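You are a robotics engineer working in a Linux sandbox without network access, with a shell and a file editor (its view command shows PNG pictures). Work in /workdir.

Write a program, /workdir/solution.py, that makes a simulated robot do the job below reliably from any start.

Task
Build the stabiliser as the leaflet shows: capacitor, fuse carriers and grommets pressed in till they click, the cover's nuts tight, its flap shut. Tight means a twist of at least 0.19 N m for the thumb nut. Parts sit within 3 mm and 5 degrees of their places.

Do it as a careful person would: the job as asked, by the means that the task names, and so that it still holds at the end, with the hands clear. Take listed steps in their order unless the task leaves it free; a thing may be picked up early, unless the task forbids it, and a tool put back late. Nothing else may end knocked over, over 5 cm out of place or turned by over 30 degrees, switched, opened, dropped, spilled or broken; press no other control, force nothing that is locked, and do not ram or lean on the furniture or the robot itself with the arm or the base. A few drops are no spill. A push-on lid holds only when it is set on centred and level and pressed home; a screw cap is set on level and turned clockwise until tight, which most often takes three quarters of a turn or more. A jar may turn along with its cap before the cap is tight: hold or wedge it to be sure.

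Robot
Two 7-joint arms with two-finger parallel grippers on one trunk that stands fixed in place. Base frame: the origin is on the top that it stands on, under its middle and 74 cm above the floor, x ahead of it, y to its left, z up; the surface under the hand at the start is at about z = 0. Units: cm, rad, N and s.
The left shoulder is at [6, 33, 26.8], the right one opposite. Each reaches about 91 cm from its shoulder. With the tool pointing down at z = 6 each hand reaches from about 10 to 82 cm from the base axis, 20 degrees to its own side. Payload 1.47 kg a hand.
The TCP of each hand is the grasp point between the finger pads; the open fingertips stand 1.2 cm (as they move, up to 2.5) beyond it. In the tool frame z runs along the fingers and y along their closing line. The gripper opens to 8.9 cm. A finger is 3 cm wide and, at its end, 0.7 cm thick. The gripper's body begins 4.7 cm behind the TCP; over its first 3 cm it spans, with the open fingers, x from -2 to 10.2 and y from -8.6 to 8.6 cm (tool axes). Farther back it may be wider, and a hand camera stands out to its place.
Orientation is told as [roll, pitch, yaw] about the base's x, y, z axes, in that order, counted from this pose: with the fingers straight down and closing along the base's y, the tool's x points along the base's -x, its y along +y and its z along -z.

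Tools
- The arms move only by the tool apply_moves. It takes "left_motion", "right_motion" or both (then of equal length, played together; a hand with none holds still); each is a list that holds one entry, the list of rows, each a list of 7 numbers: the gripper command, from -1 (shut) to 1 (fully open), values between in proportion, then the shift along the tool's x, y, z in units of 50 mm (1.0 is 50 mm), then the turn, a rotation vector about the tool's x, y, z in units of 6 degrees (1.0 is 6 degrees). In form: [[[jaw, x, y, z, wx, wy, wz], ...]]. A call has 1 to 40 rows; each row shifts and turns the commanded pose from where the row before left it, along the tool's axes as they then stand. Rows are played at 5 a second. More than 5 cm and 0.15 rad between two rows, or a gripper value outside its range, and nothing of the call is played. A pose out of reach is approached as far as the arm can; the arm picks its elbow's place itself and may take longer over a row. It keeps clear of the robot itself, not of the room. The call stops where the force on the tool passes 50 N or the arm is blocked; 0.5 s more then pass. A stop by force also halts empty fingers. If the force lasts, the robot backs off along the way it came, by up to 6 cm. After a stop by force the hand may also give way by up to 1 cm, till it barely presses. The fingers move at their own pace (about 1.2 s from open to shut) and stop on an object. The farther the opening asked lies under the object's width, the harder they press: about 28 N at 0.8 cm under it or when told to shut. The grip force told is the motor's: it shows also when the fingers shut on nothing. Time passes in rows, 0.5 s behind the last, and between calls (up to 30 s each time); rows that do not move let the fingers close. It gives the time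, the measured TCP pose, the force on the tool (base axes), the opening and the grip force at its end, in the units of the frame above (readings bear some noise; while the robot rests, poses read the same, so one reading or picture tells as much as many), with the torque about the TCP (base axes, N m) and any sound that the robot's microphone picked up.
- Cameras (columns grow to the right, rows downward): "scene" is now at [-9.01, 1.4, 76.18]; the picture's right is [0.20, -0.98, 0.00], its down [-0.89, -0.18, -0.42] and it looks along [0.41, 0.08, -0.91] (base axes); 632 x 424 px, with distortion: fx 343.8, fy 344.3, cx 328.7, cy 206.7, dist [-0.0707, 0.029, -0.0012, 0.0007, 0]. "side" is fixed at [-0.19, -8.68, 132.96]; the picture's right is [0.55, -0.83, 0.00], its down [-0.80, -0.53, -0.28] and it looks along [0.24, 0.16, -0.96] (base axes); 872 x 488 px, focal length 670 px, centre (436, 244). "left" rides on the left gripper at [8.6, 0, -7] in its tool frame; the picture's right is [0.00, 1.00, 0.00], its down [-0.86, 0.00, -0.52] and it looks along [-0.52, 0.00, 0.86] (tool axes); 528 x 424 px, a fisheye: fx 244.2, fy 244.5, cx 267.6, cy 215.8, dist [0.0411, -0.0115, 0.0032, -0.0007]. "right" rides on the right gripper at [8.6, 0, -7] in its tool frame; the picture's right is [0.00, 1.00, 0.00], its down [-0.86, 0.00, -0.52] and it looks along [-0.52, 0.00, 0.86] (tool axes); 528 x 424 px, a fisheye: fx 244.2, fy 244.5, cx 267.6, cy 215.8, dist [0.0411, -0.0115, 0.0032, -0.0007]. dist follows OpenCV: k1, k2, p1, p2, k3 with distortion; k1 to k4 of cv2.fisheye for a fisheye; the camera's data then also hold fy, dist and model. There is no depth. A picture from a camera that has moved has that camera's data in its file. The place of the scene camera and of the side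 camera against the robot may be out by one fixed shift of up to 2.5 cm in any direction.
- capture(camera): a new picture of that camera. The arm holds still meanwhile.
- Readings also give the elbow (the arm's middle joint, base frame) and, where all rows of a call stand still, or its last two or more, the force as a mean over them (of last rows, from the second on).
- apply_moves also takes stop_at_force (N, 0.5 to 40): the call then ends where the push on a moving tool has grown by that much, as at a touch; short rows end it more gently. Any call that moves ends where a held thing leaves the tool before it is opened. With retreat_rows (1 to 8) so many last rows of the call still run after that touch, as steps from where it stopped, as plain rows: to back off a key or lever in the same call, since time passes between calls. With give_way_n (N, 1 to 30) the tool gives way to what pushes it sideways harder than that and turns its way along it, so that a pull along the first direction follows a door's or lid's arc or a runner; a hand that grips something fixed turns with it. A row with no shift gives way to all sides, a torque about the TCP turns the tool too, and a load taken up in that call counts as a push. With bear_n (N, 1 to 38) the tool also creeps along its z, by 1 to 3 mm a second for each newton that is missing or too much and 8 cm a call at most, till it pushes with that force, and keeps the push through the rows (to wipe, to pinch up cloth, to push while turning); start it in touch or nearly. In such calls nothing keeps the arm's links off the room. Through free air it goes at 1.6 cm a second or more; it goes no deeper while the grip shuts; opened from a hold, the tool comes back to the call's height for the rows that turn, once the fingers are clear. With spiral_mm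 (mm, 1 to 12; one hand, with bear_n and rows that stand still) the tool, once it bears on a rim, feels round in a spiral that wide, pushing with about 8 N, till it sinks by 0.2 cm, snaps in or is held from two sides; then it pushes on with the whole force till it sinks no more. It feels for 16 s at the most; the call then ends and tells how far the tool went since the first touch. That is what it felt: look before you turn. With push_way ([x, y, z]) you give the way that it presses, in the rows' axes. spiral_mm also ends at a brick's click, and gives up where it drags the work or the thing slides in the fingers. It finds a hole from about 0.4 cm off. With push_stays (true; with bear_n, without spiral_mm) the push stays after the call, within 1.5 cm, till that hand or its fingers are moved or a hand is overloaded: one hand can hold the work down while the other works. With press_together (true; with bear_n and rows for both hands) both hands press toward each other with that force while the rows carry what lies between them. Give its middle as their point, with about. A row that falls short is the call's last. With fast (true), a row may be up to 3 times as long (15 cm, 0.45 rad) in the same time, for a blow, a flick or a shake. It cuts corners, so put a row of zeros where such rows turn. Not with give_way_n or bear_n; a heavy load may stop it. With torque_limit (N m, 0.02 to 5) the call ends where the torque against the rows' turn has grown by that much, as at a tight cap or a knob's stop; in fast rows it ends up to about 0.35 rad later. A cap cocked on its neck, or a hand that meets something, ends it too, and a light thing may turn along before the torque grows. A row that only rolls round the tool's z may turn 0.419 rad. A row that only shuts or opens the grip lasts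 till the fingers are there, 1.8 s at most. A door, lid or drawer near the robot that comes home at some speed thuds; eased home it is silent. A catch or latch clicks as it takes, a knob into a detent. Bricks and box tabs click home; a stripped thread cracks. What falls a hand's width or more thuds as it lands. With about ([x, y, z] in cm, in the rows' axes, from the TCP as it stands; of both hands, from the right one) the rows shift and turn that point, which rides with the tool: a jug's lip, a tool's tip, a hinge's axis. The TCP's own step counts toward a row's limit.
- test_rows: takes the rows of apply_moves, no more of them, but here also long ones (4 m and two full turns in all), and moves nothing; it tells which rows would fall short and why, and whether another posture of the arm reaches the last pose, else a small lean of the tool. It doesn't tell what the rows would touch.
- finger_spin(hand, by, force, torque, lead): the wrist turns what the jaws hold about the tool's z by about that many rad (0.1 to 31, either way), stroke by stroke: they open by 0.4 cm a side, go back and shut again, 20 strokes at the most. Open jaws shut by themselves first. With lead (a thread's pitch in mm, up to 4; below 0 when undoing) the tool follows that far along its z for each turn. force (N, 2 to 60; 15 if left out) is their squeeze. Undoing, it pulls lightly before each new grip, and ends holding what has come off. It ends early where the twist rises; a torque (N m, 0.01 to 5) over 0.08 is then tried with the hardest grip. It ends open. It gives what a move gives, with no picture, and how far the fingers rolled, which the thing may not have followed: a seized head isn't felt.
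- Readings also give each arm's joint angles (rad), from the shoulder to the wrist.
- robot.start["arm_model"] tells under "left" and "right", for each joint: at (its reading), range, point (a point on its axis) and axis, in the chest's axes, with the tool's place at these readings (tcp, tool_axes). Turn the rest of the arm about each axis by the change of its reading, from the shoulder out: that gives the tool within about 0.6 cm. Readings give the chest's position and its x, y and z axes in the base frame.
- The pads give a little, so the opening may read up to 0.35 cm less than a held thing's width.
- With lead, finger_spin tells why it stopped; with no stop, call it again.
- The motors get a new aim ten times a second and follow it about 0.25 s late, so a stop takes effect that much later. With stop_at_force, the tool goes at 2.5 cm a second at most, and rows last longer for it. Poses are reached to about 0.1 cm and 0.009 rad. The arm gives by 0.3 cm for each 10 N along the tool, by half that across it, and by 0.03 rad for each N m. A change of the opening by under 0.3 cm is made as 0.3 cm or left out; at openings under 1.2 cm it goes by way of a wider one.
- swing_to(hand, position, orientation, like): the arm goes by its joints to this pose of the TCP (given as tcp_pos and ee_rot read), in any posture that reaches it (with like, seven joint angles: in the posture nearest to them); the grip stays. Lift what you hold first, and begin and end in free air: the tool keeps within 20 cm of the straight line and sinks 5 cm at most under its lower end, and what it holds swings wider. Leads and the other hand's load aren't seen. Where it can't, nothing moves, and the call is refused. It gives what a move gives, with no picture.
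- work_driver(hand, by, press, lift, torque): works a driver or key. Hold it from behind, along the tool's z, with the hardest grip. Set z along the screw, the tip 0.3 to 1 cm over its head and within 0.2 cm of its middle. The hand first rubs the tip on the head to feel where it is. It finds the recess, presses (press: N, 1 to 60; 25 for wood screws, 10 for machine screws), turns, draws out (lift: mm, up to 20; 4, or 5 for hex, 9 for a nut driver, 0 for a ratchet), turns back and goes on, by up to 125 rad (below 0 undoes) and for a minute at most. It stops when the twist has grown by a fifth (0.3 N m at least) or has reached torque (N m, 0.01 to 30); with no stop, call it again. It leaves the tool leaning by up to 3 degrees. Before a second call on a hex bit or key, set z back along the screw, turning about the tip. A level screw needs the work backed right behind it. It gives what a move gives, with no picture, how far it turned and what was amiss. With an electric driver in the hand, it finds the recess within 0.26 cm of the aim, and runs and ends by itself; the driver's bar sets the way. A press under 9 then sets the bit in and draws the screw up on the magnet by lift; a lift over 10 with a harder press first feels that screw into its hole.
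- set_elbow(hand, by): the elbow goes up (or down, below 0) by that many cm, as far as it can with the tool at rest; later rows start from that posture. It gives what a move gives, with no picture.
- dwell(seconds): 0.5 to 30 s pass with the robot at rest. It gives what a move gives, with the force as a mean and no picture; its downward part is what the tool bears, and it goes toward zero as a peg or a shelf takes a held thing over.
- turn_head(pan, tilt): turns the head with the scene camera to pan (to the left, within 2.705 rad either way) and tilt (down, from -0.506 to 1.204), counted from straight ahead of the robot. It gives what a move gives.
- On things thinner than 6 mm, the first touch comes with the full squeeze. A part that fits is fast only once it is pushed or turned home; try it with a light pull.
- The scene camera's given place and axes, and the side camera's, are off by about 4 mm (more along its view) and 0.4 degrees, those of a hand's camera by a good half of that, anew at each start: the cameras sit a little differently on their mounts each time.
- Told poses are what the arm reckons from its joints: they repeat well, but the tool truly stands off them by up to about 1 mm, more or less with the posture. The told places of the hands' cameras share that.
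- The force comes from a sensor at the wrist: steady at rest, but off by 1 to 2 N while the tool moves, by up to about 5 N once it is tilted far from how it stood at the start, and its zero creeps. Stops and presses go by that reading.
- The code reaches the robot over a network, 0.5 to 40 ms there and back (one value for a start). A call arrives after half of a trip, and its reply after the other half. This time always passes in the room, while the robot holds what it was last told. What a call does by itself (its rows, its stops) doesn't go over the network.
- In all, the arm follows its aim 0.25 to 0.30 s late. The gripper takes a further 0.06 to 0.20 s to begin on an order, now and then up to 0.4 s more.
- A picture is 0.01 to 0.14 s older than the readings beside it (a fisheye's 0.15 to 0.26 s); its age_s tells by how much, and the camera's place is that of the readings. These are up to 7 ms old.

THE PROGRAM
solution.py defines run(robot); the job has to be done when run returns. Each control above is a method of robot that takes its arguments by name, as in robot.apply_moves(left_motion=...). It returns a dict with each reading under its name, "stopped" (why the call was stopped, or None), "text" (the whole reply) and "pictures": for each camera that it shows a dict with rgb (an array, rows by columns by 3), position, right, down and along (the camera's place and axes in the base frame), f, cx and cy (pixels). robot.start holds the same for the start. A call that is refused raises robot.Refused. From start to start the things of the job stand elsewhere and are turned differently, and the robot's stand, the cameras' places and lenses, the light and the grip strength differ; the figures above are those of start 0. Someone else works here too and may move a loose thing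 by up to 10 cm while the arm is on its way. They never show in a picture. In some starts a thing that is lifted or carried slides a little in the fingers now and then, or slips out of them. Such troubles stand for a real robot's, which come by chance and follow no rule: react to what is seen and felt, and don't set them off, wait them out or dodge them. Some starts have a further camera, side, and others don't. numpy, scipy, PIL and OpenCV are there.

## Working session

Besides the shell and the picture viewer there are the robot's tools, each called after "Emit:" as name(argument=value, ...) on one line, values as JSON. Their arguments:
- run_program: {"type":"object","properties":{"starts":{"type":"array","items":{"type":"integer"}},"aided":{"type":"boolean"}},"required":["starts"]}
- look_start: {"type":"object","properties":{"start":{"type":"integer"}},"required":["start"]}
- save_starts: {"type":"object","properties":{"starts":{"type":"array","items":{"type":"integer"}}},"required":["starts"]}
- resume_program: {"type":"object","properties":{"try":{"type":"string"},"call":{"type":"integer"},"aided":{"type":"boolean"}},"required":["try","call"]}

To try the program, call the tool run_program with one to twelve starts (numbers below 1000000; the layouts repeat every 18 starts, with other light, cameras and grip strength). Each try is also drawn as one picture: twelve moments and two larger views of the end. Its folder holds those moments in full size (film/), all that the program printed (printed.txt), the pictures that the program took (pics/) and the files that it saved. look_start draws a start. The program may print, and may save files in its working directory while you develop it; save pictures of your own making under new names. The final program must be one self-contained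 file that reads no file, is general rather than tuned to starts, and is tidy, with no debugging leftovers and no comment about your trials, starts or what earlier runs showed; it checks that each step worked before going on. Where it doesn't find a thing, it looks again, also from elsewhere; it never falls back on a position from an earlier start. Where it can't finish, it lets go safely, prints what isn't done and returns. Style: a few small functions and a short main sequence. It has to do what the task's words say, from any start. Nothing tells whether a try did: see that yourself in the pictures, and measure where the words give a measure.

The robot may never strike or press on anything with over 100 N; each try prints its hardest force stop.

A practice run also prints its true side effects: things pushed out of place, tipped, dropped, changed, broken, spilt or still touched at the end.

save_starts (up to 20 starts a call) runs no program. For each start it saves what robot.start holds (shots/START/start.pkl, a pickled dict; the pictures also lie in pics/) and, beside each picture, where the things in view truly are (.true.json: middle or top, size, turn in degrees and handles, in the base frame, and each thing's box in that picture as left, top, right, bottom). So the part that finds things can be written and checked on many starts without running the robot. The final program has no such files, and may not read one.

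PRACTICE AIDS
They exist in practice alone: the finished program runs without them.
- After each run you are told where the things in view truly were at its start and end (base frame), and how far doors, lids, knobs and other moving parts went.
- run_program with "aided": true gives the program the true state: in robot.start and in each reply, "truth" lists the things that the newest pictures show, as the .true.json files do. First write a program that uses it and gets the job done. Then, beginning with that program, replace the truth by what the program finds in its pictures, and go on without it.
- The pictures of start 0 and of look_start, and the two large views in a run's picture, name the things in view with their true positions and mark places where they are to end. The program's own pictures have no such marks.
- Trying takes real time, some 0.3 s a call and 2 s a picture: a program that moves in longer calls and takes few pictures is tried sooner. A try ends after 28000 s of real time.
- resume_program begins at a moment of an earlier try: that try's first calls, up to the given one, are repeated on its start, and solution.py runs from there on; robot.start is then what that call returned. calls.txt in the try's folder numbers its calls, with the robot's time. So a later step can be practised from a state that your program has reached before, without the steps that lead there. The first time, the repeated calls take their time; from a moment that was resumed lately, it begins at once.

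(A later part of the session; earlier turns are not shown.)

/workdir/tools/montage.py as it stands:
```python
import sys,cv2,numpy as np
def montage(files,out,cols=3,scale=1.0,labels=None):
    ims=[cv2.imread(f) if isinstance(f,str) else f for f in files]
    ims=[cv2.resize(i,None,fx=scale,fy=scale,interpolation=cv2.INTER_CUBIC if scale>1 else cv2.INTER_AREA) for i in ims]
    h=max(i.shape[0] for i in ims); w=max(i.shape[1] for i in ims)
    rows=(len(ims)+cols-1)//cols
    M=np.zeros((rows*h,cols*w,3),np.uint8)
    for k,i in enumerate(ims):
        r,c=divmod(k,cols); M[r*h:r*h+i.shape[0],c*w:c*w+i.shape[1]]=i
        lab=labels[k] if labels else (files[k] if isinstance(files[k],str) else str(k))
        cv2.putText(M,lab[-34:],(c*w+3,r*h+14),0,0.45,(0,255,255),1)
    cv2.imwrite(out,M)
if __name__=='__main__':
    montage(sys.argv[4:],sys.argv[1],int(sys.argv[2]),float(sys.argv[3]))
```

```bash
cd /workdir; cat src/g_look.py src/h_handle.py
```

```text
# ---------------------------------------------------------------------------- looking and finding

SURVEY = {"left": [(28, 10), (40, 34), (22, 28), (12, 10), (42, 8)],
          "right": [(28, -12), (44, -20), (46, -44), (28, -42), (12, -16)]}
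# How far a fit may shift and turn things, and a camera on its mount.
FLAT = np.array([1, 1, 0.002, 0.0002, 0.0002, 0.3])
LOOSE = np.array([1, 1, 0.7, 0.1, 0.1, 0.3])
MOUNT = np.array([0.2, 0.2, 0.3, 0.004, 0.004, 0.004])


def wake(robot):
    """Finds the walls with the head camera and chooses where each arm waits."""
    room = Room()
    arms = [Arm(robot, side, room) for side in ("left", "right")]
    arms[0].other, arms[1].other = arms[::-1]
    robot.turn_head(pan=-0.6, tilt=1.05)
    room.find_walls([View(reply["pictures"]["scene"]) for reply in (robot.start, robot.capture(camera="scene"))], 2.5)
    for arm in arms:
        arm.line(shift(z=max(35 - arm.pose[2, 3], 0)) @ arm.pose, OPEN)
        arm.home = arm.joints
    for arm in arms:
        places = shift(arm.points[0, 0] + np.array([[20], [28]]), arm.points[0, 1] * np.array([1, 1.25]), 50)
        joints, cost = arm.postures(chain(places, around(8), DOWN))
        arm.home = joints[cost.argmin()]
    return arms


def first_of(plans):
    """Carries out the cheapest plan that works. A plan is a cost, an arm, a goal, a posture and whatever else."""
    for plan in sorted((plan for plan in plans if np.isfinite(plan[0])), key=lambda plan: plan[0])[:10]:
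        try:
            plan[1].travel(*plan[2:4])
            return plan
        except NoWay:
            continue
    raise NoWay("no arm can get there")


def look(arms, point, distances=(19, 25, 32), pitches=(0, 15, 31, 45), apart=()):
    """Takes a picture of a point, from a side that is in plain sight and unlike those of the views in apart."""
    room, plans = arms[0].room, []
    turned = chain(around(12), turn("y", np.array(pitches)), DOWN)
    sight = (turned @ arms[0].eye @ turn("x", 8))[:, :3, 2]
    sameness = np.zeros(len(turned))
    for view in apart:
        swing = np.arccos(np.clip(sight @ (point - origin(view.pose)) / norm(point - origin(view.pose)), -1, 1))
        roll = np.arccos(np.clip(turned[:, :3, 1] @ view.tool[:3, 1], -1, 1))
        sameness += 4 * np.maximum(0, 0.7 - swing) + 2 * np.maximum(0, 1.5 - roll)
    for arm, distance in itertools.product(arms, distances):
        eyes, hand = point - distance * sight, arm.hand()
        goals = shift(*(eyes - origin(turned @ arm.eye)).T) @ turned
        free = np.flatnonzero(room.gap(place(goals, hand[:, :3]), hand[:, 3]) > 1.5)
        if len(free):
            joints, cost = arm.postures(goals[free])
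            cost += 0.12 * distance + 3 * room.hides(point, eyes[free]) + sameness[free] + 1.5 * (not arm.other.parked)
            plans += [(cost[k], arm, goals[free[k]], joints[k]) for k in np.argsort(cost)[:4]]
    view = first_of(plans)[1].picture()
    room.carve(view)
    return view


def candidates(room, kind, views, count=5):
    """Things of a kind that the views show lying about, the surest first."""
    for spot in spots(kind, views, count):
        pose, quality, _ = match(kind, best_views(kind, views, spot), spot)
        thing = Thing(kind, pose)
        known = room.taken + ([room.unit] if room.unit else [])
        if quality > 0.12 and all(other.kind.solid.distance(place(inv(other.pose), [thing.centre]))[0] > 0 for other in known):
            yield thing


def examine(kind, views, spot):
    """Fits a thing closely: flat on the table unless it clearly lies on something."""
    flat, raised = match(kind, views, spot), match(kind, views, spot, (0.5, 1.5, 2.5))
    lies_flat = kind is not cover and raised[2] < 1.15 * flat[2]
    pose, quality, _ = flat if lies_flat else raised
    pose, share, _ = refine(kind, pose, views, FLAT if lies_flat else LOOSE)
    return Thing(kind, pose, not lies_flat) if quality > 0.25 and share > 0.3 else None


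def find(arms, kind, near=None):
    """Finds a loose part in the survey, or near a given spot, and examines it from two sides."""
    room, distances = arms[0].room, np.array([17, 23, 30]) + 0.7 * kind.size
    for spot in [near] if near is not None else (thing.centre for thing in candidates(room, kind, room.views)):
        views = [look(arms, spot, distances)]
        seen = [thing.centre for thing in candidates(room, kind, views, 3) if norm(thing.centre - spot) < 12]
        spot = min(seen, key=lambda centre: norm(centre - spot), default=spot)
        views.append(look(arms, spot, distances, apart=views))
        thing = examine(kind, views, spot)
        if thing:
            room.clear(kind.solid, thing.pose, 0.9)
            return thing, views
    raise Trouble(f"no {kind.name} is to be seen")


def survey(arms):
    """Maps the table from above with both hand cameras, and finds the case on it."""
    room, views = arms[0].room, []
    kind = room.unit.kind if room.unit else case
    for arm in arms:
        for x, y in SURVEY[arm.side]:
            with contextlib.suppress(NoWay):
                views.append(look([arm], np.array([x, max(y, room.right + 12), 0]), (34, 44), (23, 38)))
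    room.find_walls(views, 0.5)
    room.redraw(views)
    fits = [match(kind, best_views(kind, views, spot), spot) for spot in spots(kind, views, 2)]
    if not fits:
        raise Trouble("the case is nowhere to be seen")
    room.unit = Thing(kind, max(fits, key=lambda fit: fit[1])[0])
    room.unit.pose = refine(kind, room.unit.pose, best_views(kind, views, room.unit.centre), FLAT)[0]
    room.clear(kind.solid, room.unit.pose, 1.3)
    for solid in room.fixtures:
        room.clear(solid, np.eye(4), 1)


def calibrate(arm):
    """Finds how the hand's camera sits on its mount, by looking at the case from three sides."""
    unit, views = arm.room.unit, []
    for _ in range(3):
        views.append(look([arm], unit.centre, (24, 30, 38), apart=views))
    pose, share, mount = refine(unit.kind, unit.pose, views, FLAT, mount=MOUNT, reaches=(8, 6, 3, 2, 2))
    if share < 0.55:
        raise Trouble("the case is not where it was")
    unit.pose, arm.mount, arm.calibrated = pose, arm.mount @ mount, True
# ---------------------------------------------------------------------------- picking and placing

RISE, PLAY = 7, 1.0
# How far a part may sit off its reckoned pose in the fingers, in the tool's axes.
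IN_HAND = np.array([0.4, 0.03, 0.03, 0.005, 0.1, 0.005])


def access(arm, tools, opening):
    """Costs and postures for coming straight down to these poses of the tool."""
    cost, joints = np.full(len(tools), np.inf), np.zeros((len(tools), 7))
    balls, gaps = gripper(opening).balls(), np.where((tools[:, 2, 2] < -0.45) & (abs(tools[:, 2, 1]) < 0.3), 3.0, -1)
    for z in (0, 1.5, 4):
        gaps[gaps > 0] = np.minimum(gaps[gaps > 0], arm.room.gap(place(shift(z=z) @ tools[gaps > 0], balls[:, :3]), balls[:, 3]))
    free = gaps > 0
    if free.any():
        joints[free], cost[free] = arm.postures(shift(z=RISE) @ tools[free], tools[free])
    return cost + 3 * np.maximum(0.6 - gaps, 0) + 2 * (1 + tools[:, 2, 2]), joints


def holding_costs(arms, kind, poses):
    """The cost of holding a part at each of the poses, by arm and by way of holding it."""
    return np.array([[access(arm, chain(poses, kind.turns, grip), width + PLAY)[0].reshape(len(poses), -1).min(1)
                      for width, grip in kind.holds] for arm in arms])


def stands(room, kind):
    """Poses in which a part can be set down on free patches of the table."""
    patches = FLOOR[40:96:8, 112:212:8].reshape(-1, 3)
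    busy = room.height > 0
    busy |= room.unit.kind.solid.distance(place(inv(room.unit.pose), FLOOR + [0, 0, 0.1])) < 1
    space = ndimage.distance_transform_edt(~busy)[40:96:8, 112:212:8].ravel() * CELL
    merit, chosen = np.minimum(space, kind.size + 8) - 0.05 * norm(patches - [30, 0, 0], axis=1), []
    for k in np.argsort(-merit):
        if not chosen or space[k] > kind.size + 1 and all(norm(patches[k] - other) > 10 for other in chosen):
            chosen.append(patches[k])
    return chain(shift(*np.reshape(chosen[:3], (-1, 3)).T), around(8), kind.rests[kind.stands])


def choose(arms, part, seat):
    """The ways to hold a part, cheapest first, each with where to set it down if it cannot go straight to its seat."""
    kind = part.kind
    picking = holding_costs(arms, kind, part.pose[None])
    seating = holding_costs(arms, kind, seat[None]) + np.array([kind.fit_cost(grip) for _, grip in kind.holds])[:, None]
    total, targets = picking + seating, [None]
    if total.min() > 9:
        poses = stands(arms[0].room, kind)
        staging = holding_costs(arms, kind, poses)
        onward = (staging + seating).min((0, 1))
        onward = np.minimum(onward, (staging + (staging + onward).min(2, keepdims=True)).min((0, 1)) + 2)
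        total, targets = np.concatenate([total, picking + staging + onward + 2], 2), targets + list(poses)
    ranked = sorted(np.ndindex(total.shape[:2]), key=lambda index: total[index].min())
    return [(total[a, k].min(), arms[a], kind.holds[k], targets[total[a, k].argmin()]) for a, k in ranked[:4] if np.isfinite(total[a, k].min())]


def pick(arms, part, views, seat):
    """Picks up a part. Returns the arm, and a pose to set the part down in if it has to be gripped anew."""
    kind, plans = part.kind, []
    for total, arm, (width, grip), target in choose(arms, part, seat):
        grips = kind.turns @ grip
        cost, joints = access(arm, part.pose @ grips, width + PLAY)
        plans += [(total + cost[k] - cost.min(), arm, shift(z=RISE) @ part.pose @ grips[k], joints[k], width, grips[k], target)
                  for k in np.argsort(cost)[:3]]
    _, arm, _, _, width, grip, target = first_of(plans)
    view = arm.picture()
    if judge(kind, [view], part.centre)(part.pose[None])[0][0] < 0.15:
        raise Trouble(f"the {kind.name} has moved")
    pose = refine(kind, part.pose, [view] + views, LOOSE if part.raised else FLAT)[0]
    arm.line(shift(z=RISE - 2) @ pose @ grip, width + PLAY, pause=4)
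    if not arm.line(pose @ grip, pace=0.6, stop_at_force=8):
        raise Trouble("the fingers met something")
    arm.grip(0)
    if abs(arm.width + 0.1 - width) > 0.35:
        arm.grip(width + PLAY)
        raise Trouble(f"the fingers missed the {kind.name}")
    arm.held, arm.held_width = Thing(kind, inv(grip)), arm.width
    arm.room.taken.append(part)
    arm.line(shift(z=RISE) @ arm.pose, pace=1.2)
    return arm, target


def carry(arm, poses, offset):
    """Carries the held part to the handiest of these poses, which it returns, and stays off it by a shift."""
    tools = poses @ inv(arm.held.pose)
    cost = access(arm, tools, arm.width + PLAY)[0]
    best = np.argsort(cost)[:6]
    goals = offset(tools[best]) @ tools[best]
    joints, more = arm.postures(goals, shift(z=RISE) @ tools[best], tools[best])
    return first_of(zip(cost[best] + 0.3 * more, [arm] * 6, goals, joints, poses[best]))[4]


def check_hold(arm):
    """Corrects the held part's pose in the fingers from a picture. Returns that view, with the part blanked out."""
    view, kind = arm.picture(), arm.held.kind
    pose = refine(kind, arm.pose @ arm.held.pose, [view], IN_HAND, arm.pose, reaches=(9, 6, 3, 2))[0]
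    arm.held.pose = inv(arm.pose) @ pose
    view.blank(kind.solid, pose)
    return view


def release(arm):
    arm.held = None
    arm.grip(arm.width + PLAY)
    arm.line(shift(z=RISE + 2) @ arm.pose, pace=1.5)


def set_down(arm, poses):
    """Sets the held part down in one of these poses. Returns where its centre then is."""
    kind = arm.held.kind
    pose = carry(arm, chain(poses, kind.turns), lambda tools: shift(z=RISE))
    check_hold(arm)
    arm.line(shift(z=1.5) @ pose @ inv(arm.held.pose))
    arm.line(shift(z=-2.2) @ arm.pose, pace=0.15, stop_at_force=3)
    release(arm)
    return Thing(kind, pose).centre


def fetch(arms, kind, seat):
    """Gets a part of this kind into one of the hands, held so that it can go into its seat. Returns that arm."""
    spot = None
    for _ in range(4):
        arm, target = pick(arms, *find(arms, kind, spot), arms[0].room.unit.pose @ seat)
        if target is None:
            return arm
        spot = set_down(arm, target)
    raise Trouble(f"no grip suits the {kind.name}")


def lookout(kind, tools):
    """The shifts from over a seat to where the camera sees the case past the held part."""
    back = -tools[..., :3, 0] / norm(tools[..., :2, 0], axis=-1, keepdims=True) * (0.5 * kind.size + 1)
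    return shift(back[..., 0], back[..., 1], RISE + 2)


def aim(arm, seat):
    """Looks at the held part and at the case. Returns the tool's pose at which the part is in its seat."""
    unit = arm.room.unit
    view = check_hold(arm)
    pose, share, _ = refine(unit.kind, unit.pose, [view], FLAT, reaches=(9, 6, 3, 2, 2))
    if share < 0.45:
        raise Trouble("the case is not where it was")
    unit.pose = pose
    return pose @ seat @ inv(arm.held.pose)


def offer(arm, seat, force):
    """Lowers the held part on to its seat, again and again, each time a little elsewhere. Yields how far it stays short."""
    unit, kind = arm.room.unit, arm.held.kind
    seat = inv(unit.pose) @ carry(arm, unit.pose @ seat @ kind.turns, lambda tools: lookout(kind, tools))
    post = arm.pose
    for x, y in [(0, 0), (0, 0), (0.1, 0), (-0.1, 0), (0, 0.1), (0, -0.1), (0.2, 0), (-0.2, 0)]:
        goal = aim(arm, shift(x, y) @ seat)
        arm.line(shift(z=RISE + 2) @ goal)
        arm.line(shift(z=4) @ goal, pace=1.2, pause=2, stop_at_force=8)
        arm.line(shift(z=-0.6 - 0.06 * force) @ goal, pace=0.2, pause=3, stop_at_force=force)
        yield arm.pose[2, 3] - goal[2, 3]
        arm.line(shift(z=RISE + 2) @ goal, pace=1.2)
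        arm.line(post)
    raise Trouble(f"the {kind.name} does not go in")
```

```bash
cd /workdir; cat src/i_job.py dev/debug.py dev/fake.py tools/build.py tools/py; cat solution.py
```

```text
# ---------------------------------------------------------------------------- the job

def awkwardness(arms, poses):
    """How hard it is, with the case in these poses, to lean over its end with a fuse carrier and to stand upright on its studs."""
    jobs = [shift(FUSES[0], 0, 2.3) @ turn("z", 180) @ carrier.holds[5][1][None]] + [shift(x, 0, 9.7) @ around(4) @ DOWN for x in STUDS]
    return np.max([np.min([access(arm, chain(poses, tools), 4.5)[0].reshape(len(poses), -1).min(1) for arm in arms], 0) for tools in jobs], 0)


def handier_places(arms, pose):
    """Ways along which the case can slide to a handier place, each with its cost. None if it stands well enough."""
    if awkwardness(arms, pose[None])[0] < 4:
        return []
    steps = np.array([(x, y, 0, 0, 0, angle) for x in range(-8, 25, 4) for y in range(-16, 17, 4) for angle in np.arange(-1.6, 1.7, 0.4)])
    ways = about(pose, [0, 0, 0], steps[:, None] * np.linspace(0, 1, 9)[:, None])
    balls = Solid(box("any", span(0, 11), span(0, 5.3), (0.5, 2.5))).balls()
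    gaps = arms[0].room.gap(place(ways, balls[:, :3]), balls[:, 3])
    effort = 0.08 * norm(steps * [1, 1, 0, 0, 0, 10], axis=1) + np.where((gaps >= min(0.45, gaps[0, 0])).all(1), 0, np.inf)
    nearest = [k for k in np.argsort(effort)[:250] if np.isfinite(effort[k])]
    costs = effort[nearest] + awkwardness(arms, ways[nearest, -1])
    return [(costs[k], ways[nearest[k]]) for k in np.argsort(costs)[:6] if np.isfinite(costs[k])]


def place_case(arms):
    """Slides the case by its wall to a handier place, if the arms cannot do all the work where it stands."""
    room, unit, plans = arms[0].room, arms[0].room.unit, []
    room.unit = None
    ways, room.unit = handier_places(arms, unit.pose), unit
    grips_ = np.array([grip for _, grip in case.holds])
    for arm, (cost, way) in itertools.product(arms, ways):
        joints, more = arm.postures(shift(z=RISE) @ way[0] @ grips_, *(way[::2, None] @ grips_))
        more += access(arm, way[0] @ grips_, 1.6)[0]
        plans += [(cost + more[k], arm, shift(z=RISE) @ way[0] @ grip, joints[k], way @ grip) for k, grip in enumerate(grips_)]
    if plans:
        _, arm, _, _, tools = first_of(plans)
        arm.grip(1.6)
        if not arm.line(tools[0], pace=0.6, stop_at_force=8):
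            raise Trouble("the fingers met something")
        arm.grip(0)
        all(arm.line(shift(z=0.2) @ tool, pace=0.5, pause=0, stop_at_force=25) for tool in tools[1:])
        release(arm)
        survey(arms)


def finish(arm, seat):
    """Lets go of a part that is in its seat, which makes it part of the case."""
    unit, kind = arm.room.unit, arm.held.kind
    release(arm)
    unit.kind = unit.kind.joined(kind, seat)


def press_in(arms, kind, seat):
    arm = fetch(arms, kind, seat)
    for _ in offer(arm, seat, 26):
        if "snap" in arm.reply["text"]:
            return finish(arm, seat)


def put_on_cover(arms, seat):
    arm = fetch(arms, cover, seat)
    for short in offer(arm, seat, 6):
        if short < 0.25:
            return finish(arm, seat)


def tighten_nut(arms, seat):
    arm = fetch(arms, nut, seat)
    for short in offer(arm, seat, 4):
        if short < 0.65:
            break
    arm.held = None
    arm.take(arm.robot.finger_spin(hand=arm.side, by=31, force=15, torque=0.3, lead=1))
    arm.held = Thing(nut, np.eye(4))
    finish(arm, seat)


def shut_flap(arms):
    """Tips the flap over with the closed fingers and presses it down until it clicks."""
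    unit, plans = arms[0].room.unit, []
    arc = [(4.77 - 4.8 * np.cos(angle), 9.35 + 4.8 * np.sin(angle)) for angle in np.radians([75, 55, 35, 15, 0])]
    track = shift(-6.3, *np.transpose([(10, 19), (10, 14), *arc, (0, 8.8)]))
    for arm, roll in itertools.product(arms, (90, -90)):
        path = unit.pose @ track @ turn("z", roll) @ DOWN
        joints, cost = arm.postures(*path[[0, 1, -1], None])
        plans.append((cost[0], arm, path[0], joints[0], path))
    _, arm, _, _, path = first_of(plans)
    arm.grip(0)
    heard = ""
    for pose in path[1:]:
        free = arm.line(pose, pace=0.4, pause=0, stop_at_force=10)
        heard += arm.reply["text"]
        if not free:
            break
    arm.line(shift(z=RISE + 2) @ arm.pose)
    if "click" not in heard:
        raise Trouble("the flap did not click")


STEPS = [("case", place_case), ("capacitor", press_in, capacitor, shift(6.8, 1.4, 0.8)),
         *[(f"fuse carrier {k + 1}", press_in, carrier, shift(x, 0, 2.3)) for k, x in enumerate(FUSES)],
         *[(f"grommet {k + 1}", press_in, grommet, shift(x, -4.9, 3.3)) for k, x in enumerate(NOTCHES)],
         ("cover", put_on_cover, shift(z=5.95)),
         *[(f"thumb nut {k + 1}", tighten_nut, shift(x, 0, 7.2)) for k, x in enumerate(STUDS)],
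         ("flap", shut_flap)]


def stand_back(arms):
    """Lifts the hands clear, and sets down whatever they hold."""
    for arm in arms:
        if arm.pose[2, 3] < 16:
            arm.line(shift(z=16 - arm.pose[2, 3]) @ arm.pose, pace=1.2)
        if arm.held:
            set_down(arm, stands(arm.room, arm.held.kind))


def attempt(arms, step, arguments, stale):
    """Does a step. After any trouble it maps the table anew and starts the step over. Returns the last trouble, if it stays."""
    for _ in range(6):
        try:
            if stale:
                stand_back(arms)
                survey(arms)
            for arm in arms:
                if not arm.calibrated:
                    calibrate(arm)
            return step(arms, *arguments)
        except Trouble as trouble:
            reason, stale = str(trouble), True
    return reason


def run(robot):
    arms = wake(robot)
    for number, (name, step, *arguments) in enumerate(STEPS):
        trouble = attempt(arms, step, arguments, number == 0 or STEPS[number - 1][0] == "cover")
        if trouble:
            print(f"Stopped at the {name}: {trouble}. Not done: {', '.join(name for name, *_ in STEPS[number:])}.")
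            break
    with contextlib.suppress(Trouble):
        stand_back(arms)
        for arm in arms:
            arm.park()
"""dev only: logs the robot's calls, keeps the truth, saves views"""
import sys,pickle,time,numpy as np
np.set_printoptions(precision=2,suppress=True,linewidth=200)
class Spy:
    def __init__(s,robot): s.r=robot; s.start=robot.start; s.Refused=robot.Refused; s.n=0; s.truth={}; s.last=[]; s.note(robot.start); s.t0=time.time(); s.out=sys.stdout; sys.stdout=open('log.txt','w',buffering=1)
    def note(s,r):
        if r.get('truth'):
            s.last=r['truth']
            for t in r['truth']: s.truth[(t['name'],round(t['centre'][0]/2),round(t['centre'][1]/2))]=t
    def __getattr__(s,name):
        f=getattr(s.r,name)
        def call(**k):
            s.n+=1
            try: r=f(**k)
            except s.Refused as e:
                print(f'#{s.n} {name} REFUSED',str(e)[:300],{a:np.round(b,2) for a,b in k.items() if a in('position','like')}); raise
            s.note(r)
            if name in('capture','test_rows'): print(f'#{s.n} {name}',k.get('camera',''),f'({time.time()-s.t0:.0f}s)'); return r
            h=k.get('hand') or ('left' if 'left_motion' in k else 'right')
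            extra=[l[:150] for l in r['text'].split('\n') if l and not l.startswith(('left_','right_','chest','head ','time_s','left joints allow','right joints allow','stopped in','hardest','stops so','truth'))]
            opt={a:b for a,b in k.items() if a not in('hand','left_motion','right_motion','position','orientation','like')}
            dq=f"dq={abs(np.array(k['like'])-r[h+'_joint angles']).max():.2f} q={np.array(r[h+'_joint angles'])}" if 'like' in k else ''
            print(f"#{s.n} {name[:5]} {h[0]} t={r.get('time_s')} p={r[h+'_tcp_pos']} F={r[h+'_force']} w={r[h+'_gripper_width']}",dq,opt or '',('STOP '+r['stopped'][:70]) if r['stopped'] else '',extra or '')
            return r
        return call

def run(robot,main=None):
    import shutil,importlib.util,traceback
    shutil.copy('/workdir/prog.py','prog_used.py')
    import prog as P
    robot=Spy(robot); log=[]
    def yaw(p): return np.degrees(np.arctan2(p[1,0],p[0,0]))
    def near(name,c):
        ts=[t for t in robot.last if name.split()[-1] in t['name']]
        if not ts: return ''
        t=min(ts,key=lambda t:np.linalg.norm(np.array(t['centre'])-c)); return f"truth {t['centre']} yaw {t.get('yaw')} tilt {t.get('tilt')}"
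    def wrap(name,show,owner=P):
        f=getattr(owner,name)
        def g(*a,**k):
            t=time.process_time(); r=f(*a,**k); s=show(r,*a,**k)
            if s: print(f'  {name} [{time.process_time()-t:.1f}s]',s)
            return r
        setattr(owner,name,g)
    def pic(v,arm):
        log.append(dict(n=robot.n,side=arm.side,tool=v.tool,opening=arm.width,pose=v.pose,truth=robot.last,held=arm.held and (arm.held.kind.name,arm.held.pose),unit=arm.room.unit and arm.room.unit.pose,joined=len(arm.room.unit.kind.solid.pieces) if arm.room.unit else 0,caller=sys._getframe(2).f_code.co_name))
        pickle.dump(dict(log=log,truth=list(robot.truth.values()),height=arm.room.height),open('log.pkl','wb'))
    wrap('picture',pic,P.Arm)
    def ref(r,kind,pose,views,freedom,frame=None,**k):
        c=P.Thing(kind,r[0]).centre; d=P.step_of(P.inv(frame)@r[0]@P.inv(pose)@frame) if frame is not None else np.r_[c-P.Thing(kind,pose).centre,P.step_of(r[0]@P.inv(pose))[3:]]
        return f"{kind.name} c={c} yaw={yaw(r[0]):.1f} up={r[0][2,:3]} share={r[1]:.2f} moved={d[:3]} {np.degrees(d[3:]).round(1)} {near(kind.name,c)}"+(f" mount={P.step_of(r[2])*[1,1,1,57,57,57]}" if 'mount' in k else '')
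    wrap('refine',ref)
    wrap('match',lambda r,kind,views,spot,h=None:f"{kind.name} n={len(views)} c={P.Thing(kind,r[0]).centre} up={r[0][2,:3]} q={r[1]:.2f} s={r[2]:.0f}"+(' raised' if h else ''))
    wrap('choose',lambda r,*a:'; '.join(f"{c:.1f} {arm.side} w{h[0]} lean{np.degrees(np.arccos(-h[1][2,2])):.0f} cam{h[1][2,0]:.1f} {'' if t is None else P.origin(t)}" for c,arm,h,t in r) or 'NONE')
    wrap('find_walls',lambda r,room,*a:f'{room.right:.1f} {room.back:.1f}',P.Room)
    init=P.Trouble.__init__
    def tinit(s,*a): print('  TROUBLE',type(s).__name__,*a,'<',[sys._getframe(i).f_code.co_name for i in (1,2,3)]); Exception.__init__(s,*a)
    P.Trouble.__init__=tinit
    at=P.attempt
    def attempt(arms,step,args,stale):
        print('== STEP',step.__name__,getattr(args[0],'name','') if args else '',f'call {robot.n} cpu {time.process_time():.0f}'); return at(arms,step,args,stale)
    P.attempt=attempt
    off=P.offer
    def offer(*a,**k):
        for s in off(*a,**k): print(f'  OFFER short {s:.2f}'); yield s
    P.offer=offer
    try: (main or P.run)(robot)
    except Exception: traceback.print_exc(file=sys.stdout)
    print(f'== END call {robot.n} cpu {time.process_time():.0f}')

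def resumed(robot,tryname,done):
    """arms as they were in an earlier try, with `done` parts in the case"""
    import prog as P,re
    n=int(tryname.split('start')[1])%18
    st=pickle.load(open(f'/workdir/shots/{n}/start.pkl','rb')); now=robot.start; robot.start=st
    room=P.Room(); arms=[P.Arm(robot,s,room) for s in('left','right')]; arms[0].other,arms[1].other=arms[::-1]
    L=pickle.load(open(f'/workdir/runs/{tryname}/log.pkl','rb'))
    room.right,room.back=[float(x) for x in re.findall(r'find_walls \S+ (\S+) (\S+)',open(f'/workdir/runs/{tryname}/log.txt').read())[-1]]
    for a in arms:
        places=P.shift(a.points[0,0]+np.array([[20],[28]]),a.points[0,1]*np.array([1,1.25]),50)
        j,c=a.postures(P.chain(places,P.around(8),P.DOWN)); a.home=j[c.argmin()]
    r=robot.dwell(seconds=.5)
    for a in arms:
        a.take(r); a.opening=a.width; e=[e for e in L['log'] if e['side']==a.side][-1]; a.mount=P.inv(e['tool']@a.eye)@e['pose']; a.calibrated=True
    kind=P.case
    seats=[(a[0] if len(a)==2 else P.cover if nm=='cover' else P.nut,a[-1]) for nm,_,*a in P.STEPS if a]
    for k,s in seats[:done]: kind=kind.joined(k,s)
    room.unit=P.Thing(kind,L['log'][-1]['unit']); room.free[:]=P.LEVELS>=L['height'][...,None]; room.index()
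    return arms
import sys,pickle; sys.path[:0]=['/workdir','/workdir/dev','/workdir/tools']
from prog import *
from montage import montage
np.set_printoptions(precision=2,suppress=True,linewidth=170)
class Fake:
    class Refused(Exception): pass
    def __init__(s,n): s.start=pickle.load(open(f'/workdir/shots/{n}/start.pkl','rb'))
def setup(n):
    r=Fake(n); room=Room(); L,R=Arm(r,'left',room),Arm(r,'right',room); L.other,R.other=R,L
    return r,room,L,R
def teleport(*arms):
    def travel(s,goal,joints):
        route=s.route(joints); print('  travel',s.side,origin(goal),joints,'vias',len(route)-1); s.joints=joints; s.pose=goal; s.parked=False
    Arm.travel=travel
import glob,json
def dataset(d):
    L=pickle.load(open(d+'/log.pkl','rb')); views=[]
    files=[f for f in sorted(glob.glob(d+'/pics/*.png'),key=lambda f:int(f.split('/')[-1].split('_')[0])) if f.endswith(('left.png','right.png')) and '/000_' not in f]
    for e,f in zip(L['log'],files[max(len(files)-len(L['log']),0):]):
        p=json.load(open(f[:-4]+'.json')); p['rgb']=cv2.imread(f)[:,:,::-1].copy()
        v=View(p,e['tool'],e['opening']); v.__dict__.update(e); views.append(v)
    return views,L
def gam(im,g=.65): return (255*(np.clip(im,0,255)/255.)**g).astype(np.uint8)[:,:,::-1].copy()
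def hmap(h,s=3,top=12):
    im=cv2.applyColorMap((np.clip(h/top,0,1)*255).astype(np.uint8),cv2.COLORMAP_TURBO)[::-1,::-1]; return cv2.resize(im,None,fx=s,fy=s,interpolation=0)
KIND={'stabiliser case':'case','painted cover':'cover','capacitor':'capacitor','fuse carrier':'carrier','cable grommet':'grommet','thumb nut':'nut'}
KIND={k:globals()[v] for k,v in KIND.items()}
def datasets(pat="01[23]*"):
    for d in sorted(glob.glob("/workdir/runs/"+pat)):
        try: views,L=dataset(d)
        except FileNotFoundError: continue
        yield d.split('/')[-1],views,L
def overlay(kind,pose,v,r=None,s=300,reach=2):
    c=place(pose,[kind.solid.centre])[0]; p=v.project(c); R=int((r or kind.size*1.25)*244/norm(origin(v.pose)-c))
    p=np.round(p); im=cv2.resize(gam(cv2.getRectSubPix(v.rgb,(2*R+1,2*R+1),tuple(map(float,p)))),(s,s),interpolation=cv2.INTER_CUBIC); k=s/(2*R+1)
    pts,ac,tg=trace(kind,pose,v,reach); px=v.project(place(pose,pts))
    for a,b in zip(px,tg):
        cv2.circle(im,tuple(np.round(((a-p+R+.5)*k-.5)*16).astype(int)),16,(0,0,255) if norm(a-b)>1 else (255,0,255),-1,cv2.LINE_AA,4)
    return im
def sheet(ims,n,f='v/m.png'):
    ims=list(ims)+[ims[0]*0]*(-len(ims)%n); cv2.imwrite('/workdir/'+f,np.vstack([np.hstack(ims[i:i+n]) for i in range(0,len(ims),n)]))
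def label(im,t): cv2.putText(im,t,(3,14),0,.45,(0,255,255),1,cv2.LINE_AA); return im
FLAT_=np.array([1,1,.01,.001,.001,.3]); MOUNT_=np.array([.2,.2,.3,.004,.004,.004])
def calibrated():
    f='/tmp/mounts.pkl'
    import os
    M=pickle.load(open(f,'rb')) if os.path.exists(f) else {}
    for d,views,L in datasets():
        sv=[v for v in views if v.tag=='survey']
        for side in('left','right'):
            if (d,side) not in M:
                sp=spots(case,sv,1)[0]
                vs=[v for v in views if v.tag=='stabiliser case' and v.side==side]
                pose,q=match(case,vs,sp); vs+=best_views(case,[v for v in sv if v.side==side],sp,2)
                pose=shift(*origin(pose)[:2])@turn('z',np.degrees(np.arctan2(pose[1,0],pose[0,0])))
                M[d,side]=refine(case,pose,vs,FLAT_,mount=MOUNT_,reaches=(8,6,3,2,2))[2]; pickle.dump(M,open(f,'wb'))
        for v in views: v.pose=v.told@M[d,v.side]
        yield d,views,L
def closeviews(views,L,name):
    ts=[t for t in L['truth'] if t['name']==name]
    for t in ts:
        vs=[v for v in views if v.tag==name and min(ts,key=lambda u:norm(v.project(np.array(u['centre']))-v.centre-[0,-30])) is t]
        if vs: yield t,vs
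def world(d,views):
    r,room,A,B=setup(int(d.split('start')[1])%18); arms=[A,B]
    sv=[v for v in views if v.tag=='survey']; room.find_walls(sv,.5)
    for arm in arms:
        places = shift(arm.points[0, 0] + np.array([[20], [28]]), arm.points[0, 1] * np.array([1, 1.25]), 50)
        joints, cost = arm.postures(chain(places, around(8), DOWN)); arm.home=arm.joints=joints[cost.argmin()]
    room.redraw(sv); room.carve(*views)
    sp=spots(case,sv,1)[0]; room.unit=Thing(case,refine(case,match(case,best_views(case,sv,sp),sp)[0],best_views(case,sv,sp),FLAT)[0]); room.clear(CASE,room.unit.pose,1.3)
    for s in room.fixtures: room.clear(s,np.eye(4),1)
    return room,arms,sv
def gname(h): return f"w{h[0]}l{np.degrees(np.arccos(-h[1][2,2])):.0f}{'u' if h[1][2,0]>.01 else 'd' if h[1][2,0]<-.01 else ''}"
def worst(room,tool,opening):
    b=gripper(opening).balls(); c=place(tool,b[:,:3]); g=np.array([room.gap(c[i:i+1],b[i:i+1,3]) for i in range(len(b))]); k=g.argmin()
    return f"{g[k]:.2f} ball {b[k]} at {c[k]} (case {place(inv(room.unit.pose),c[k:k+1])[0]})"
def explain(arms,kind,P,play=1.4,lim=-1.5):
    room=arms[0].room
    for w,g in kind.holds:
        Ts=chain(P,kind.turns,g); Ts=Ts[(Ts[:,2,2]<-.45)&(abs(Ts[:,2,1])<.3)]
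        if not len(Ts): continue
        b=gripper(w+play).balls(); gp=np.min([room.gap(place(shift(z=z)@Ts,b[:,:3]),b[:,3]) for z in (0,1.5,4)],0); T=Ts[gp.argmax()]
        if gp.max()>lim: print('  ',gname((w,g)),f'{gp.max():.2f}',worst(room,T,w+play).split('(')[0],[a.postures(shift(z=RISE)@T[None],T[None])[1] for a in arms])
def why(arm,T):
    st=T[None]; self=arm
    rate=Arm.rate; got=[]
    def r(s,j,re): got.append((j,re)); return rate(s,j,re)
    Arm.rate=r; arm.postures(st); Arm.rate=rate
    J,R=got[0]; seen=[]
    for j,re in zip(J,R):
        if not re or any(abs(j-k).max()<.3 for k in seen): continue
        seen.append(j); joints=j[None]
        balls = gripper(4.0).balls(1.5)
        body, tips = self.body(joints), place(self.frames(joints)[:, 7] @ self.tool, balls[:, :3])
        centres, radii = np.concatenate([body, tips], 1), np.r_[self.radii, balls[:, 3]]
        outer, inner = np.r_[self.link >= 6, np.ones(len(balls), bool)], self.link <= 2
        other, palm = self.other, gripper(OPEN).balls(3)
        theirs = np.vstack([other.body(other.home), place(other.frames(other.home)[7] @ other.tool, palm[:, :3])])
        gaps = [self.room.gap(body[:, ~inner], self.radii[~inner]), (self.room.wall_distance(body) - self.radii).min(1),
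                between(centres, radii, theirs[None], np.r_[other.radii, palm[:, 3]] + 1),
                between(centres[:, outer], radii[outer], body[:, inner], self.radii[inner])]
        print('   ',arm.side,j,f'slack {arm.slack(j):.2f} room/wall/other/self',np.ravel(gaps))
def runviews(d):
    views,L=dataset('/workdir/runs/'+d)
    return views,L
NAMED={k.name:k for k in (case,cover,capacitor,carrier,grommet,nut)}
def crop(v,c,r,s=250):
    p=v.project(np.array(c,float)); R=int(r*244/norm(origin(v.pose)-c)); return cv2.resize(gam(cv2.getRectSubPix(v.rgb,(2*R+1,2*R+1),tuple(map(float,np.round(p))))),(s,s),interpolation=cv2.INTER_CUBIC)
import glob
open('/workdir/prog.py','w').write('\n\n'.join(open(f).read() for f in sorted(glob.glob('/workdir/src/*.py'))))
#!/bin/bash
cd /workdir && python tools/build.py && OMP_NUM_THREADS=1 OPENBLAS_NUM_THREADS=1 PYTHONPATH=$PYTHONPATH:dev exec python "$@"
import sys; sys.path[:0]=['/workdir','/workdir/dev']
import debug, prog
from prog import *
def main(robot):
    P=prog; arms=debug.resumed(robot,'016_start4',7); room=arms[0].room
    def nuts(): return [t for t in robot.last if t['name']=='thumb nut']
    c=np.array([14.8,-20,.7])
    nut.rests=nut.rests[2:]; nut.stands=[0]
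    flip=shift(z=1.4)@turn('y',180)
    nut.holds=[(w,flip@shift(z=-.05)@g) for w,g in nut.holds]; nut.fit_cost=lambda g:0 if g[2,2]>.99 else np.inf
    f=P.find
    def find(arms,kind,near=None): return f(arms,kind,c if near is None else near)
    P.find=find
    P.tighten_nut(arms,shift(STUDS[1],0,7.2)@flip); P.look(arms,room.unit.centre); print(nuts())
def run(robot): debug.run(robot,main)
```

View /workdir/v/m.png

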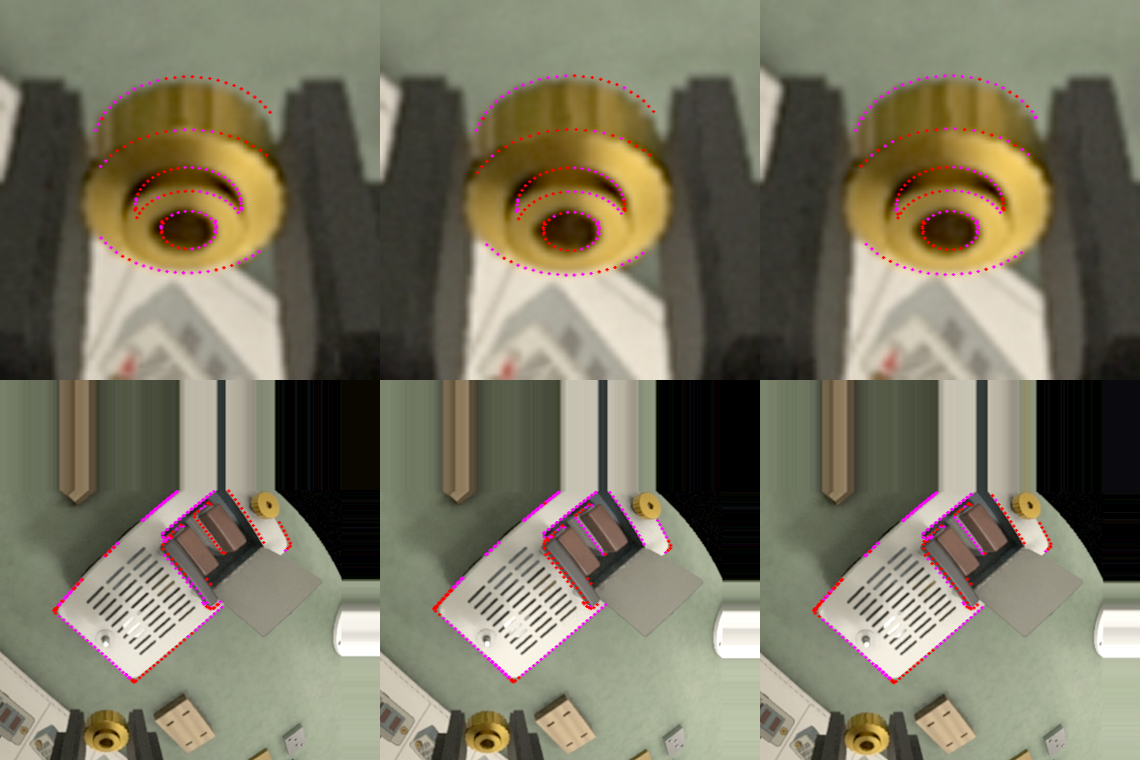

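```bash
cd /workdir; grep -E "^==|TROUBLE|OFFER|leant|REFUSED|Error" runs/014_start4/log.txt | cut -c1-150; nproc; free -g | head -2; cat tools/truth.py | head -30
```

```text
== STEP press_in capacitor call 4 cpu 1
  TROUBLE Trouble the fingers missed the capacitor < ['pick', 'fetch', 'press_in']
  OFFER short 0.23
  OFFER short 0.31
== STEP press_in fuse carrier call 108 cpu 17
  OFFER short -0.16
== STEP press_in fuse carrier call 143 cpu 25
  OFFER short -0.09
== STEP press_in grommet call 183 cpu 33
  TROUBLE NoWay the arm finds no free way < ['route', 'travel', 'first_of']
  TROUBLE NoWay the arm finds no free way < ['route', 'travel', 'first_of']
#195 swing_to REFUSED it found no way there; nothing moved {'position': array([30.71,  0.42, 15.49]), 'like': array([ 1.24, -0.2 , -0.12,  2.57, -0.89
  TROUBLE NoWay the arm cannot swing there < ['swing', 'travel', 'first_of']
  TROUBLE NoWay no arm can get there < ['first_of', 'carry', 'offer']
  TROUBLE NoWay the arm finds no free way < ['route', 'travel', 'first_of']
  OFFER short 2.79
  OFFER short -0.19
== STEP press_in grommet call 251 cpu 45
  OFFER short -0.12
  OFFER short -0.22
== STEP put_on_cover  call 274 cpu 48
  OFFER short -0.11
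== STEP tighten_nut  call 291 cpu 51
  TROUBLE Trouble the fingers met something < ['pick', 'fetch', 'tighten_nut']
  OFFER short 0.19
== STEP tighten_nut  call 361 cpu 71
  OFFER short 0.34
== STEP shut_flap  call 379 cpu 77
== END call 391 cpu 77
2
               total        used        free      shared  buff/cache   available
Mem:               3           0           3           0           0           3
import json,glob,sys,pickle
for s in range(18):
    seen={}
    for f in glob.glob(f'shots/{s}/pics/*.true.json'):
        for t in json.load(open(f))['things']:
            seen[(t['name'],tuple(t['centre']))]=t
    st=pickle.load(open(f'shots/{s}/start.pkl','rb'))
    print('==',s,list(st['pictures']),st['left_tcp_pos'],st['right_tcp_pos'])
    for k in sorted(seen):
        t=seen[k]
        print('  ',t['name'],t['centre'],t.get('size',''),t.get('yaw',''),t.get('tilt',''),t.get('now',''), t.get('pivot',''))
```

```bash
cd /workdir; grep -B3 -A1 -E "OFFER" runs/014_start4/log.txt | grep -E "OFFER|stop_at_force" | cut -c1-260; echo; grep -E "finge|flap" -A0 runs/014_start4/log.txt | cut -c1-400 | tail -5; tail -14 runs/014_start4/log.txt | cut -c1-250
```

```text
#99 apply r t=183.3 p=[38.36, 7.32, 9.83] F=[-0.1, -0.3, -0.2] w=2.74  {'stop_at_force': 8}  
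#100 apply r t=188.9 p=[38.4, 7.52, 6.08] F=[-0.6, -0.5, 1.3] w=2.74  {'stop_at_force': 22} STOP stopped in row 26 (right hand): the force on the tool changed by as mu 
  OFFER short 0.23
#105 apply r t=196.2 p=[38.11, 7.35, 9.59] F=[0.3, -0.3, -0.2] w=2.74  {'stop_at_force': 8}  
#106 apply r t=201.7 p=[38.33, 7.38, 5.93] F=[1.6, 2.0, 0.2] w=2.74  {'stop_at_force': 22} STOP stopped in row 25 (right hand): the force on the tool changed by as mu ['heard: snap']
  OFFER short 0.31
#140 apply l t=271.3 p=[28.35, 5.34, 10.36] F=[0.2, -0.2, -0.3] w=4.61  {'stop_at_force': 8}  
#141 apply l t=277.2 p=[28.44, 5.29, 6.26] F=[0.2, 0.4, 0.7] w=4.61  {'stop_at_force': 22} STOP stopped in row 27 (left hand): the force on the tool changed by as muc ['heard: snap']
  OFFER short -0.16
#180 apply l t=352.7 p=[24.16, 5.1, 10.38] F=[0.0, 0.0, -0.1] w=4.61  {'stop_at_force': 8}  
#181 apply l t=358.6 p=[24.4, 5.05, 6.28] F=[0.6, 0.9, 1.1] w=4.61  {'stop_at_force': 22} STOP stopped in row 27 (left hand): the force on the tool changed by as muc ['heard: snap']
  OFFER short -0.09
#242 apply l t=471.0 p=[34.06, 0.66, 10.64] F=[0.0, 0.4, 0.3] w=1.3  {'stop_at_force': 8}  
#243 apply l t=474.1 p=[34.16, 0.78, 9.41] F=[-1.1, 2.7, 3.4] w=1.3  {'stop_at_force': 22} STOP stopped in row 13 (left hand): the force on the tool changed by as muc 
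  OFFER short 2.79
#248 apply l t=480.9 p=[34.09, 0.71, 10.66] F=[-0.2, 0.3, 0.3] w=1.3  {'stop_at_force': 8}  
#249 apply l t=486.7 p=[34.0, 0.82, 6.48] F=[0.1, 2.3, -0.3] w=1.3  {'stop_at_force': 22} STOP stopped in row 26 (left hand): the force on the tool changed by as muc ['heard: snap']
  OFFER short -0.19
#265 apply l t=513.8 p=[38.39, 1.02, 10.69] F=[0.2, 0.4, 0.0] w=1.3  {'stop_at_force': 8}  
#266 apply l t=520.1 p=[38.64, 0.99, 6.54] F=[-4.1, 5.9, 17.2] w=1.3  {'stop_at_force': 22}  
  OFFER short -0.12
#271 apply l t=527.4 p=[38.53, 0.93, 10.65] F=[0.0, 0.1, -0.1] w=1.3  {'stop_at_force': 8}  
#272 apply l t=533.1 p=[38.62, 0.93, 6.46] F=[0.7, 1.3, -0.5] w=1.33  {'stop_at_force': 22} STOP stopped in row 26 (left hand): the force on the tool changed by as muc ['heard: snap']
  OFFER short -0.22
#288 apply l t=563.7 p=[32.95, 5.12, 14.85] F=[0.1, 0.3, -2.3] w=1.08  {'stop_at_force': 8}  
#289 apply l t=569.1 p=[32.98, 5.05, 10.68] F=[0.1, 0.0, -2.4] w=1.08  {'stop_at_force': 6} STOP stopped in row 24 (left hand): the force on the tool changed by as muc 
  OFFER short -0.11
#357 apply r t=699.4 p=[22.64, 4.99, 14.01] F=[0.8, -0.7, -0.7] w=2.48  {'stop_at_force': 8}  
#358 apply r t=704.0 p=[22.67, 5.02, 10.29] F=[0.5, -0.5, 0.3] w=2.48  {'stop_at_force': 4} STOP stopped in row 21 (right hand): the force on the tool changed by as mu 
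  OFFER short 0.19
#375 apply r t=800.5 p=[41.84, 6.23, 14.01] F=[0.3, -0.2, -0.7] w=2.48  {'stop_at_force': 8}  
#376 apply r t=805.1 p=[41.91, 6.15, 10.37] F=[0.3, -0.9, 0.1] w=2.48  {'stop_at_force': 4} STOP stopped in row 20 (right hand): the force on the tool changed by as mu 
  OFFER short 0.34

#359 finge r t=769.0 p=[22.64, 5.07, 9.84] F=[0.3, -0.7, -0.2] w=3.71  {'by': 31, 'force': 15, 'torque': 0.3, 'lead': 1}  ['fingers rolled: 20.595', 'strokes: 7']
--
#377 finge r t=869.7 p=[41.9, 6.09, 10.11] F=[0.3, -0.2, -0.5] w=3.74  {'by': 31, 'force': 15, 'torque': 0.3, 'lead': 1}  ['fingers rolled: 19.024', 'strokes: 7']
--
== STEP shut_flap  call 379 cpu 77
== STEP shut_flap  call 379 cpu 77
#380 swing r t=878.1 p=[25.44, 15.17, 19.03] F=[0.1, -0.3, -0.6] w=4.75 dq=0.03 q=[ 1.22  0.2  -0.03  1.9   0.01  1.04 -0.45]   
#381 apply r t=880.1 p=[25.44, 15.17, 19.02] F=[0.1, -0.3, -0.4] w=0.0    
#382 apply r t=883.2 p=[25.45, 15.19, 13.95] F=[0.1, -0.1, -0.3] w=0.0  {'stop_at_force': 10}  
#383 apply r t=887.1 p=[25.77, 8.76, 13.91] F=[0.3, 0.0, -0.2] w=0.0  {'stop_at_force': 10}  
#384 apply r t=888.7 p=[25.86, 7.21, 13.31] F=[0.4, -0.5, -0.5] w=0.0  {'stop_at_force': 10}  
#385 apply r t=890.2 p=[25.93, 6.0, 12.1] F=[0.1, -0.5, -0.5] w=0.0  {'stop_at_force': 10}  
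#386 apply r t=891.7 p=[25.92, 5.33, 10.63] F=[0.0, -0.4, -0.6] w=0.0  {'stop_at_force': 10}  
#387 apply r t=893.1 p=[25.98, 5.23, 9.35] F=[0.1, -0.6, -0.2] w=0.0  {'stop_at_force': 10}  ['heard: click']
#388 apply r t=894.4 p=[26.02, 5.27, 9.15] F=[0.0, -1.0, 0.6] w=0.0  {'stop_at_force': 10} STOP stopped in row 2 (right hand): the force on the tool changed by as muc 
#389 apply r t=896.0 p=[26.0, 5.19, 18.14] F=[-0.1, -0.8, -0.6] w=0.0    
#390 swing r t=897.7 p=[37.7, -19.02, 39.77] F=[-0.1, -0.7, -0.3] w=0.0 dq=0.00 q=[ 0.27 -0.36  0.1   1.9   0.05  1.67 -1.18]   
#391 swing r t=899.3 p=[26.01, -33.05, 50.0] F=[0.1, -1.0, -0.4] w=0.0 dq=0.05 q=[-0.52 -0.74  0.2   1.81  0.16  2.05 -1.86]   
== END call 391 cpu 77
```

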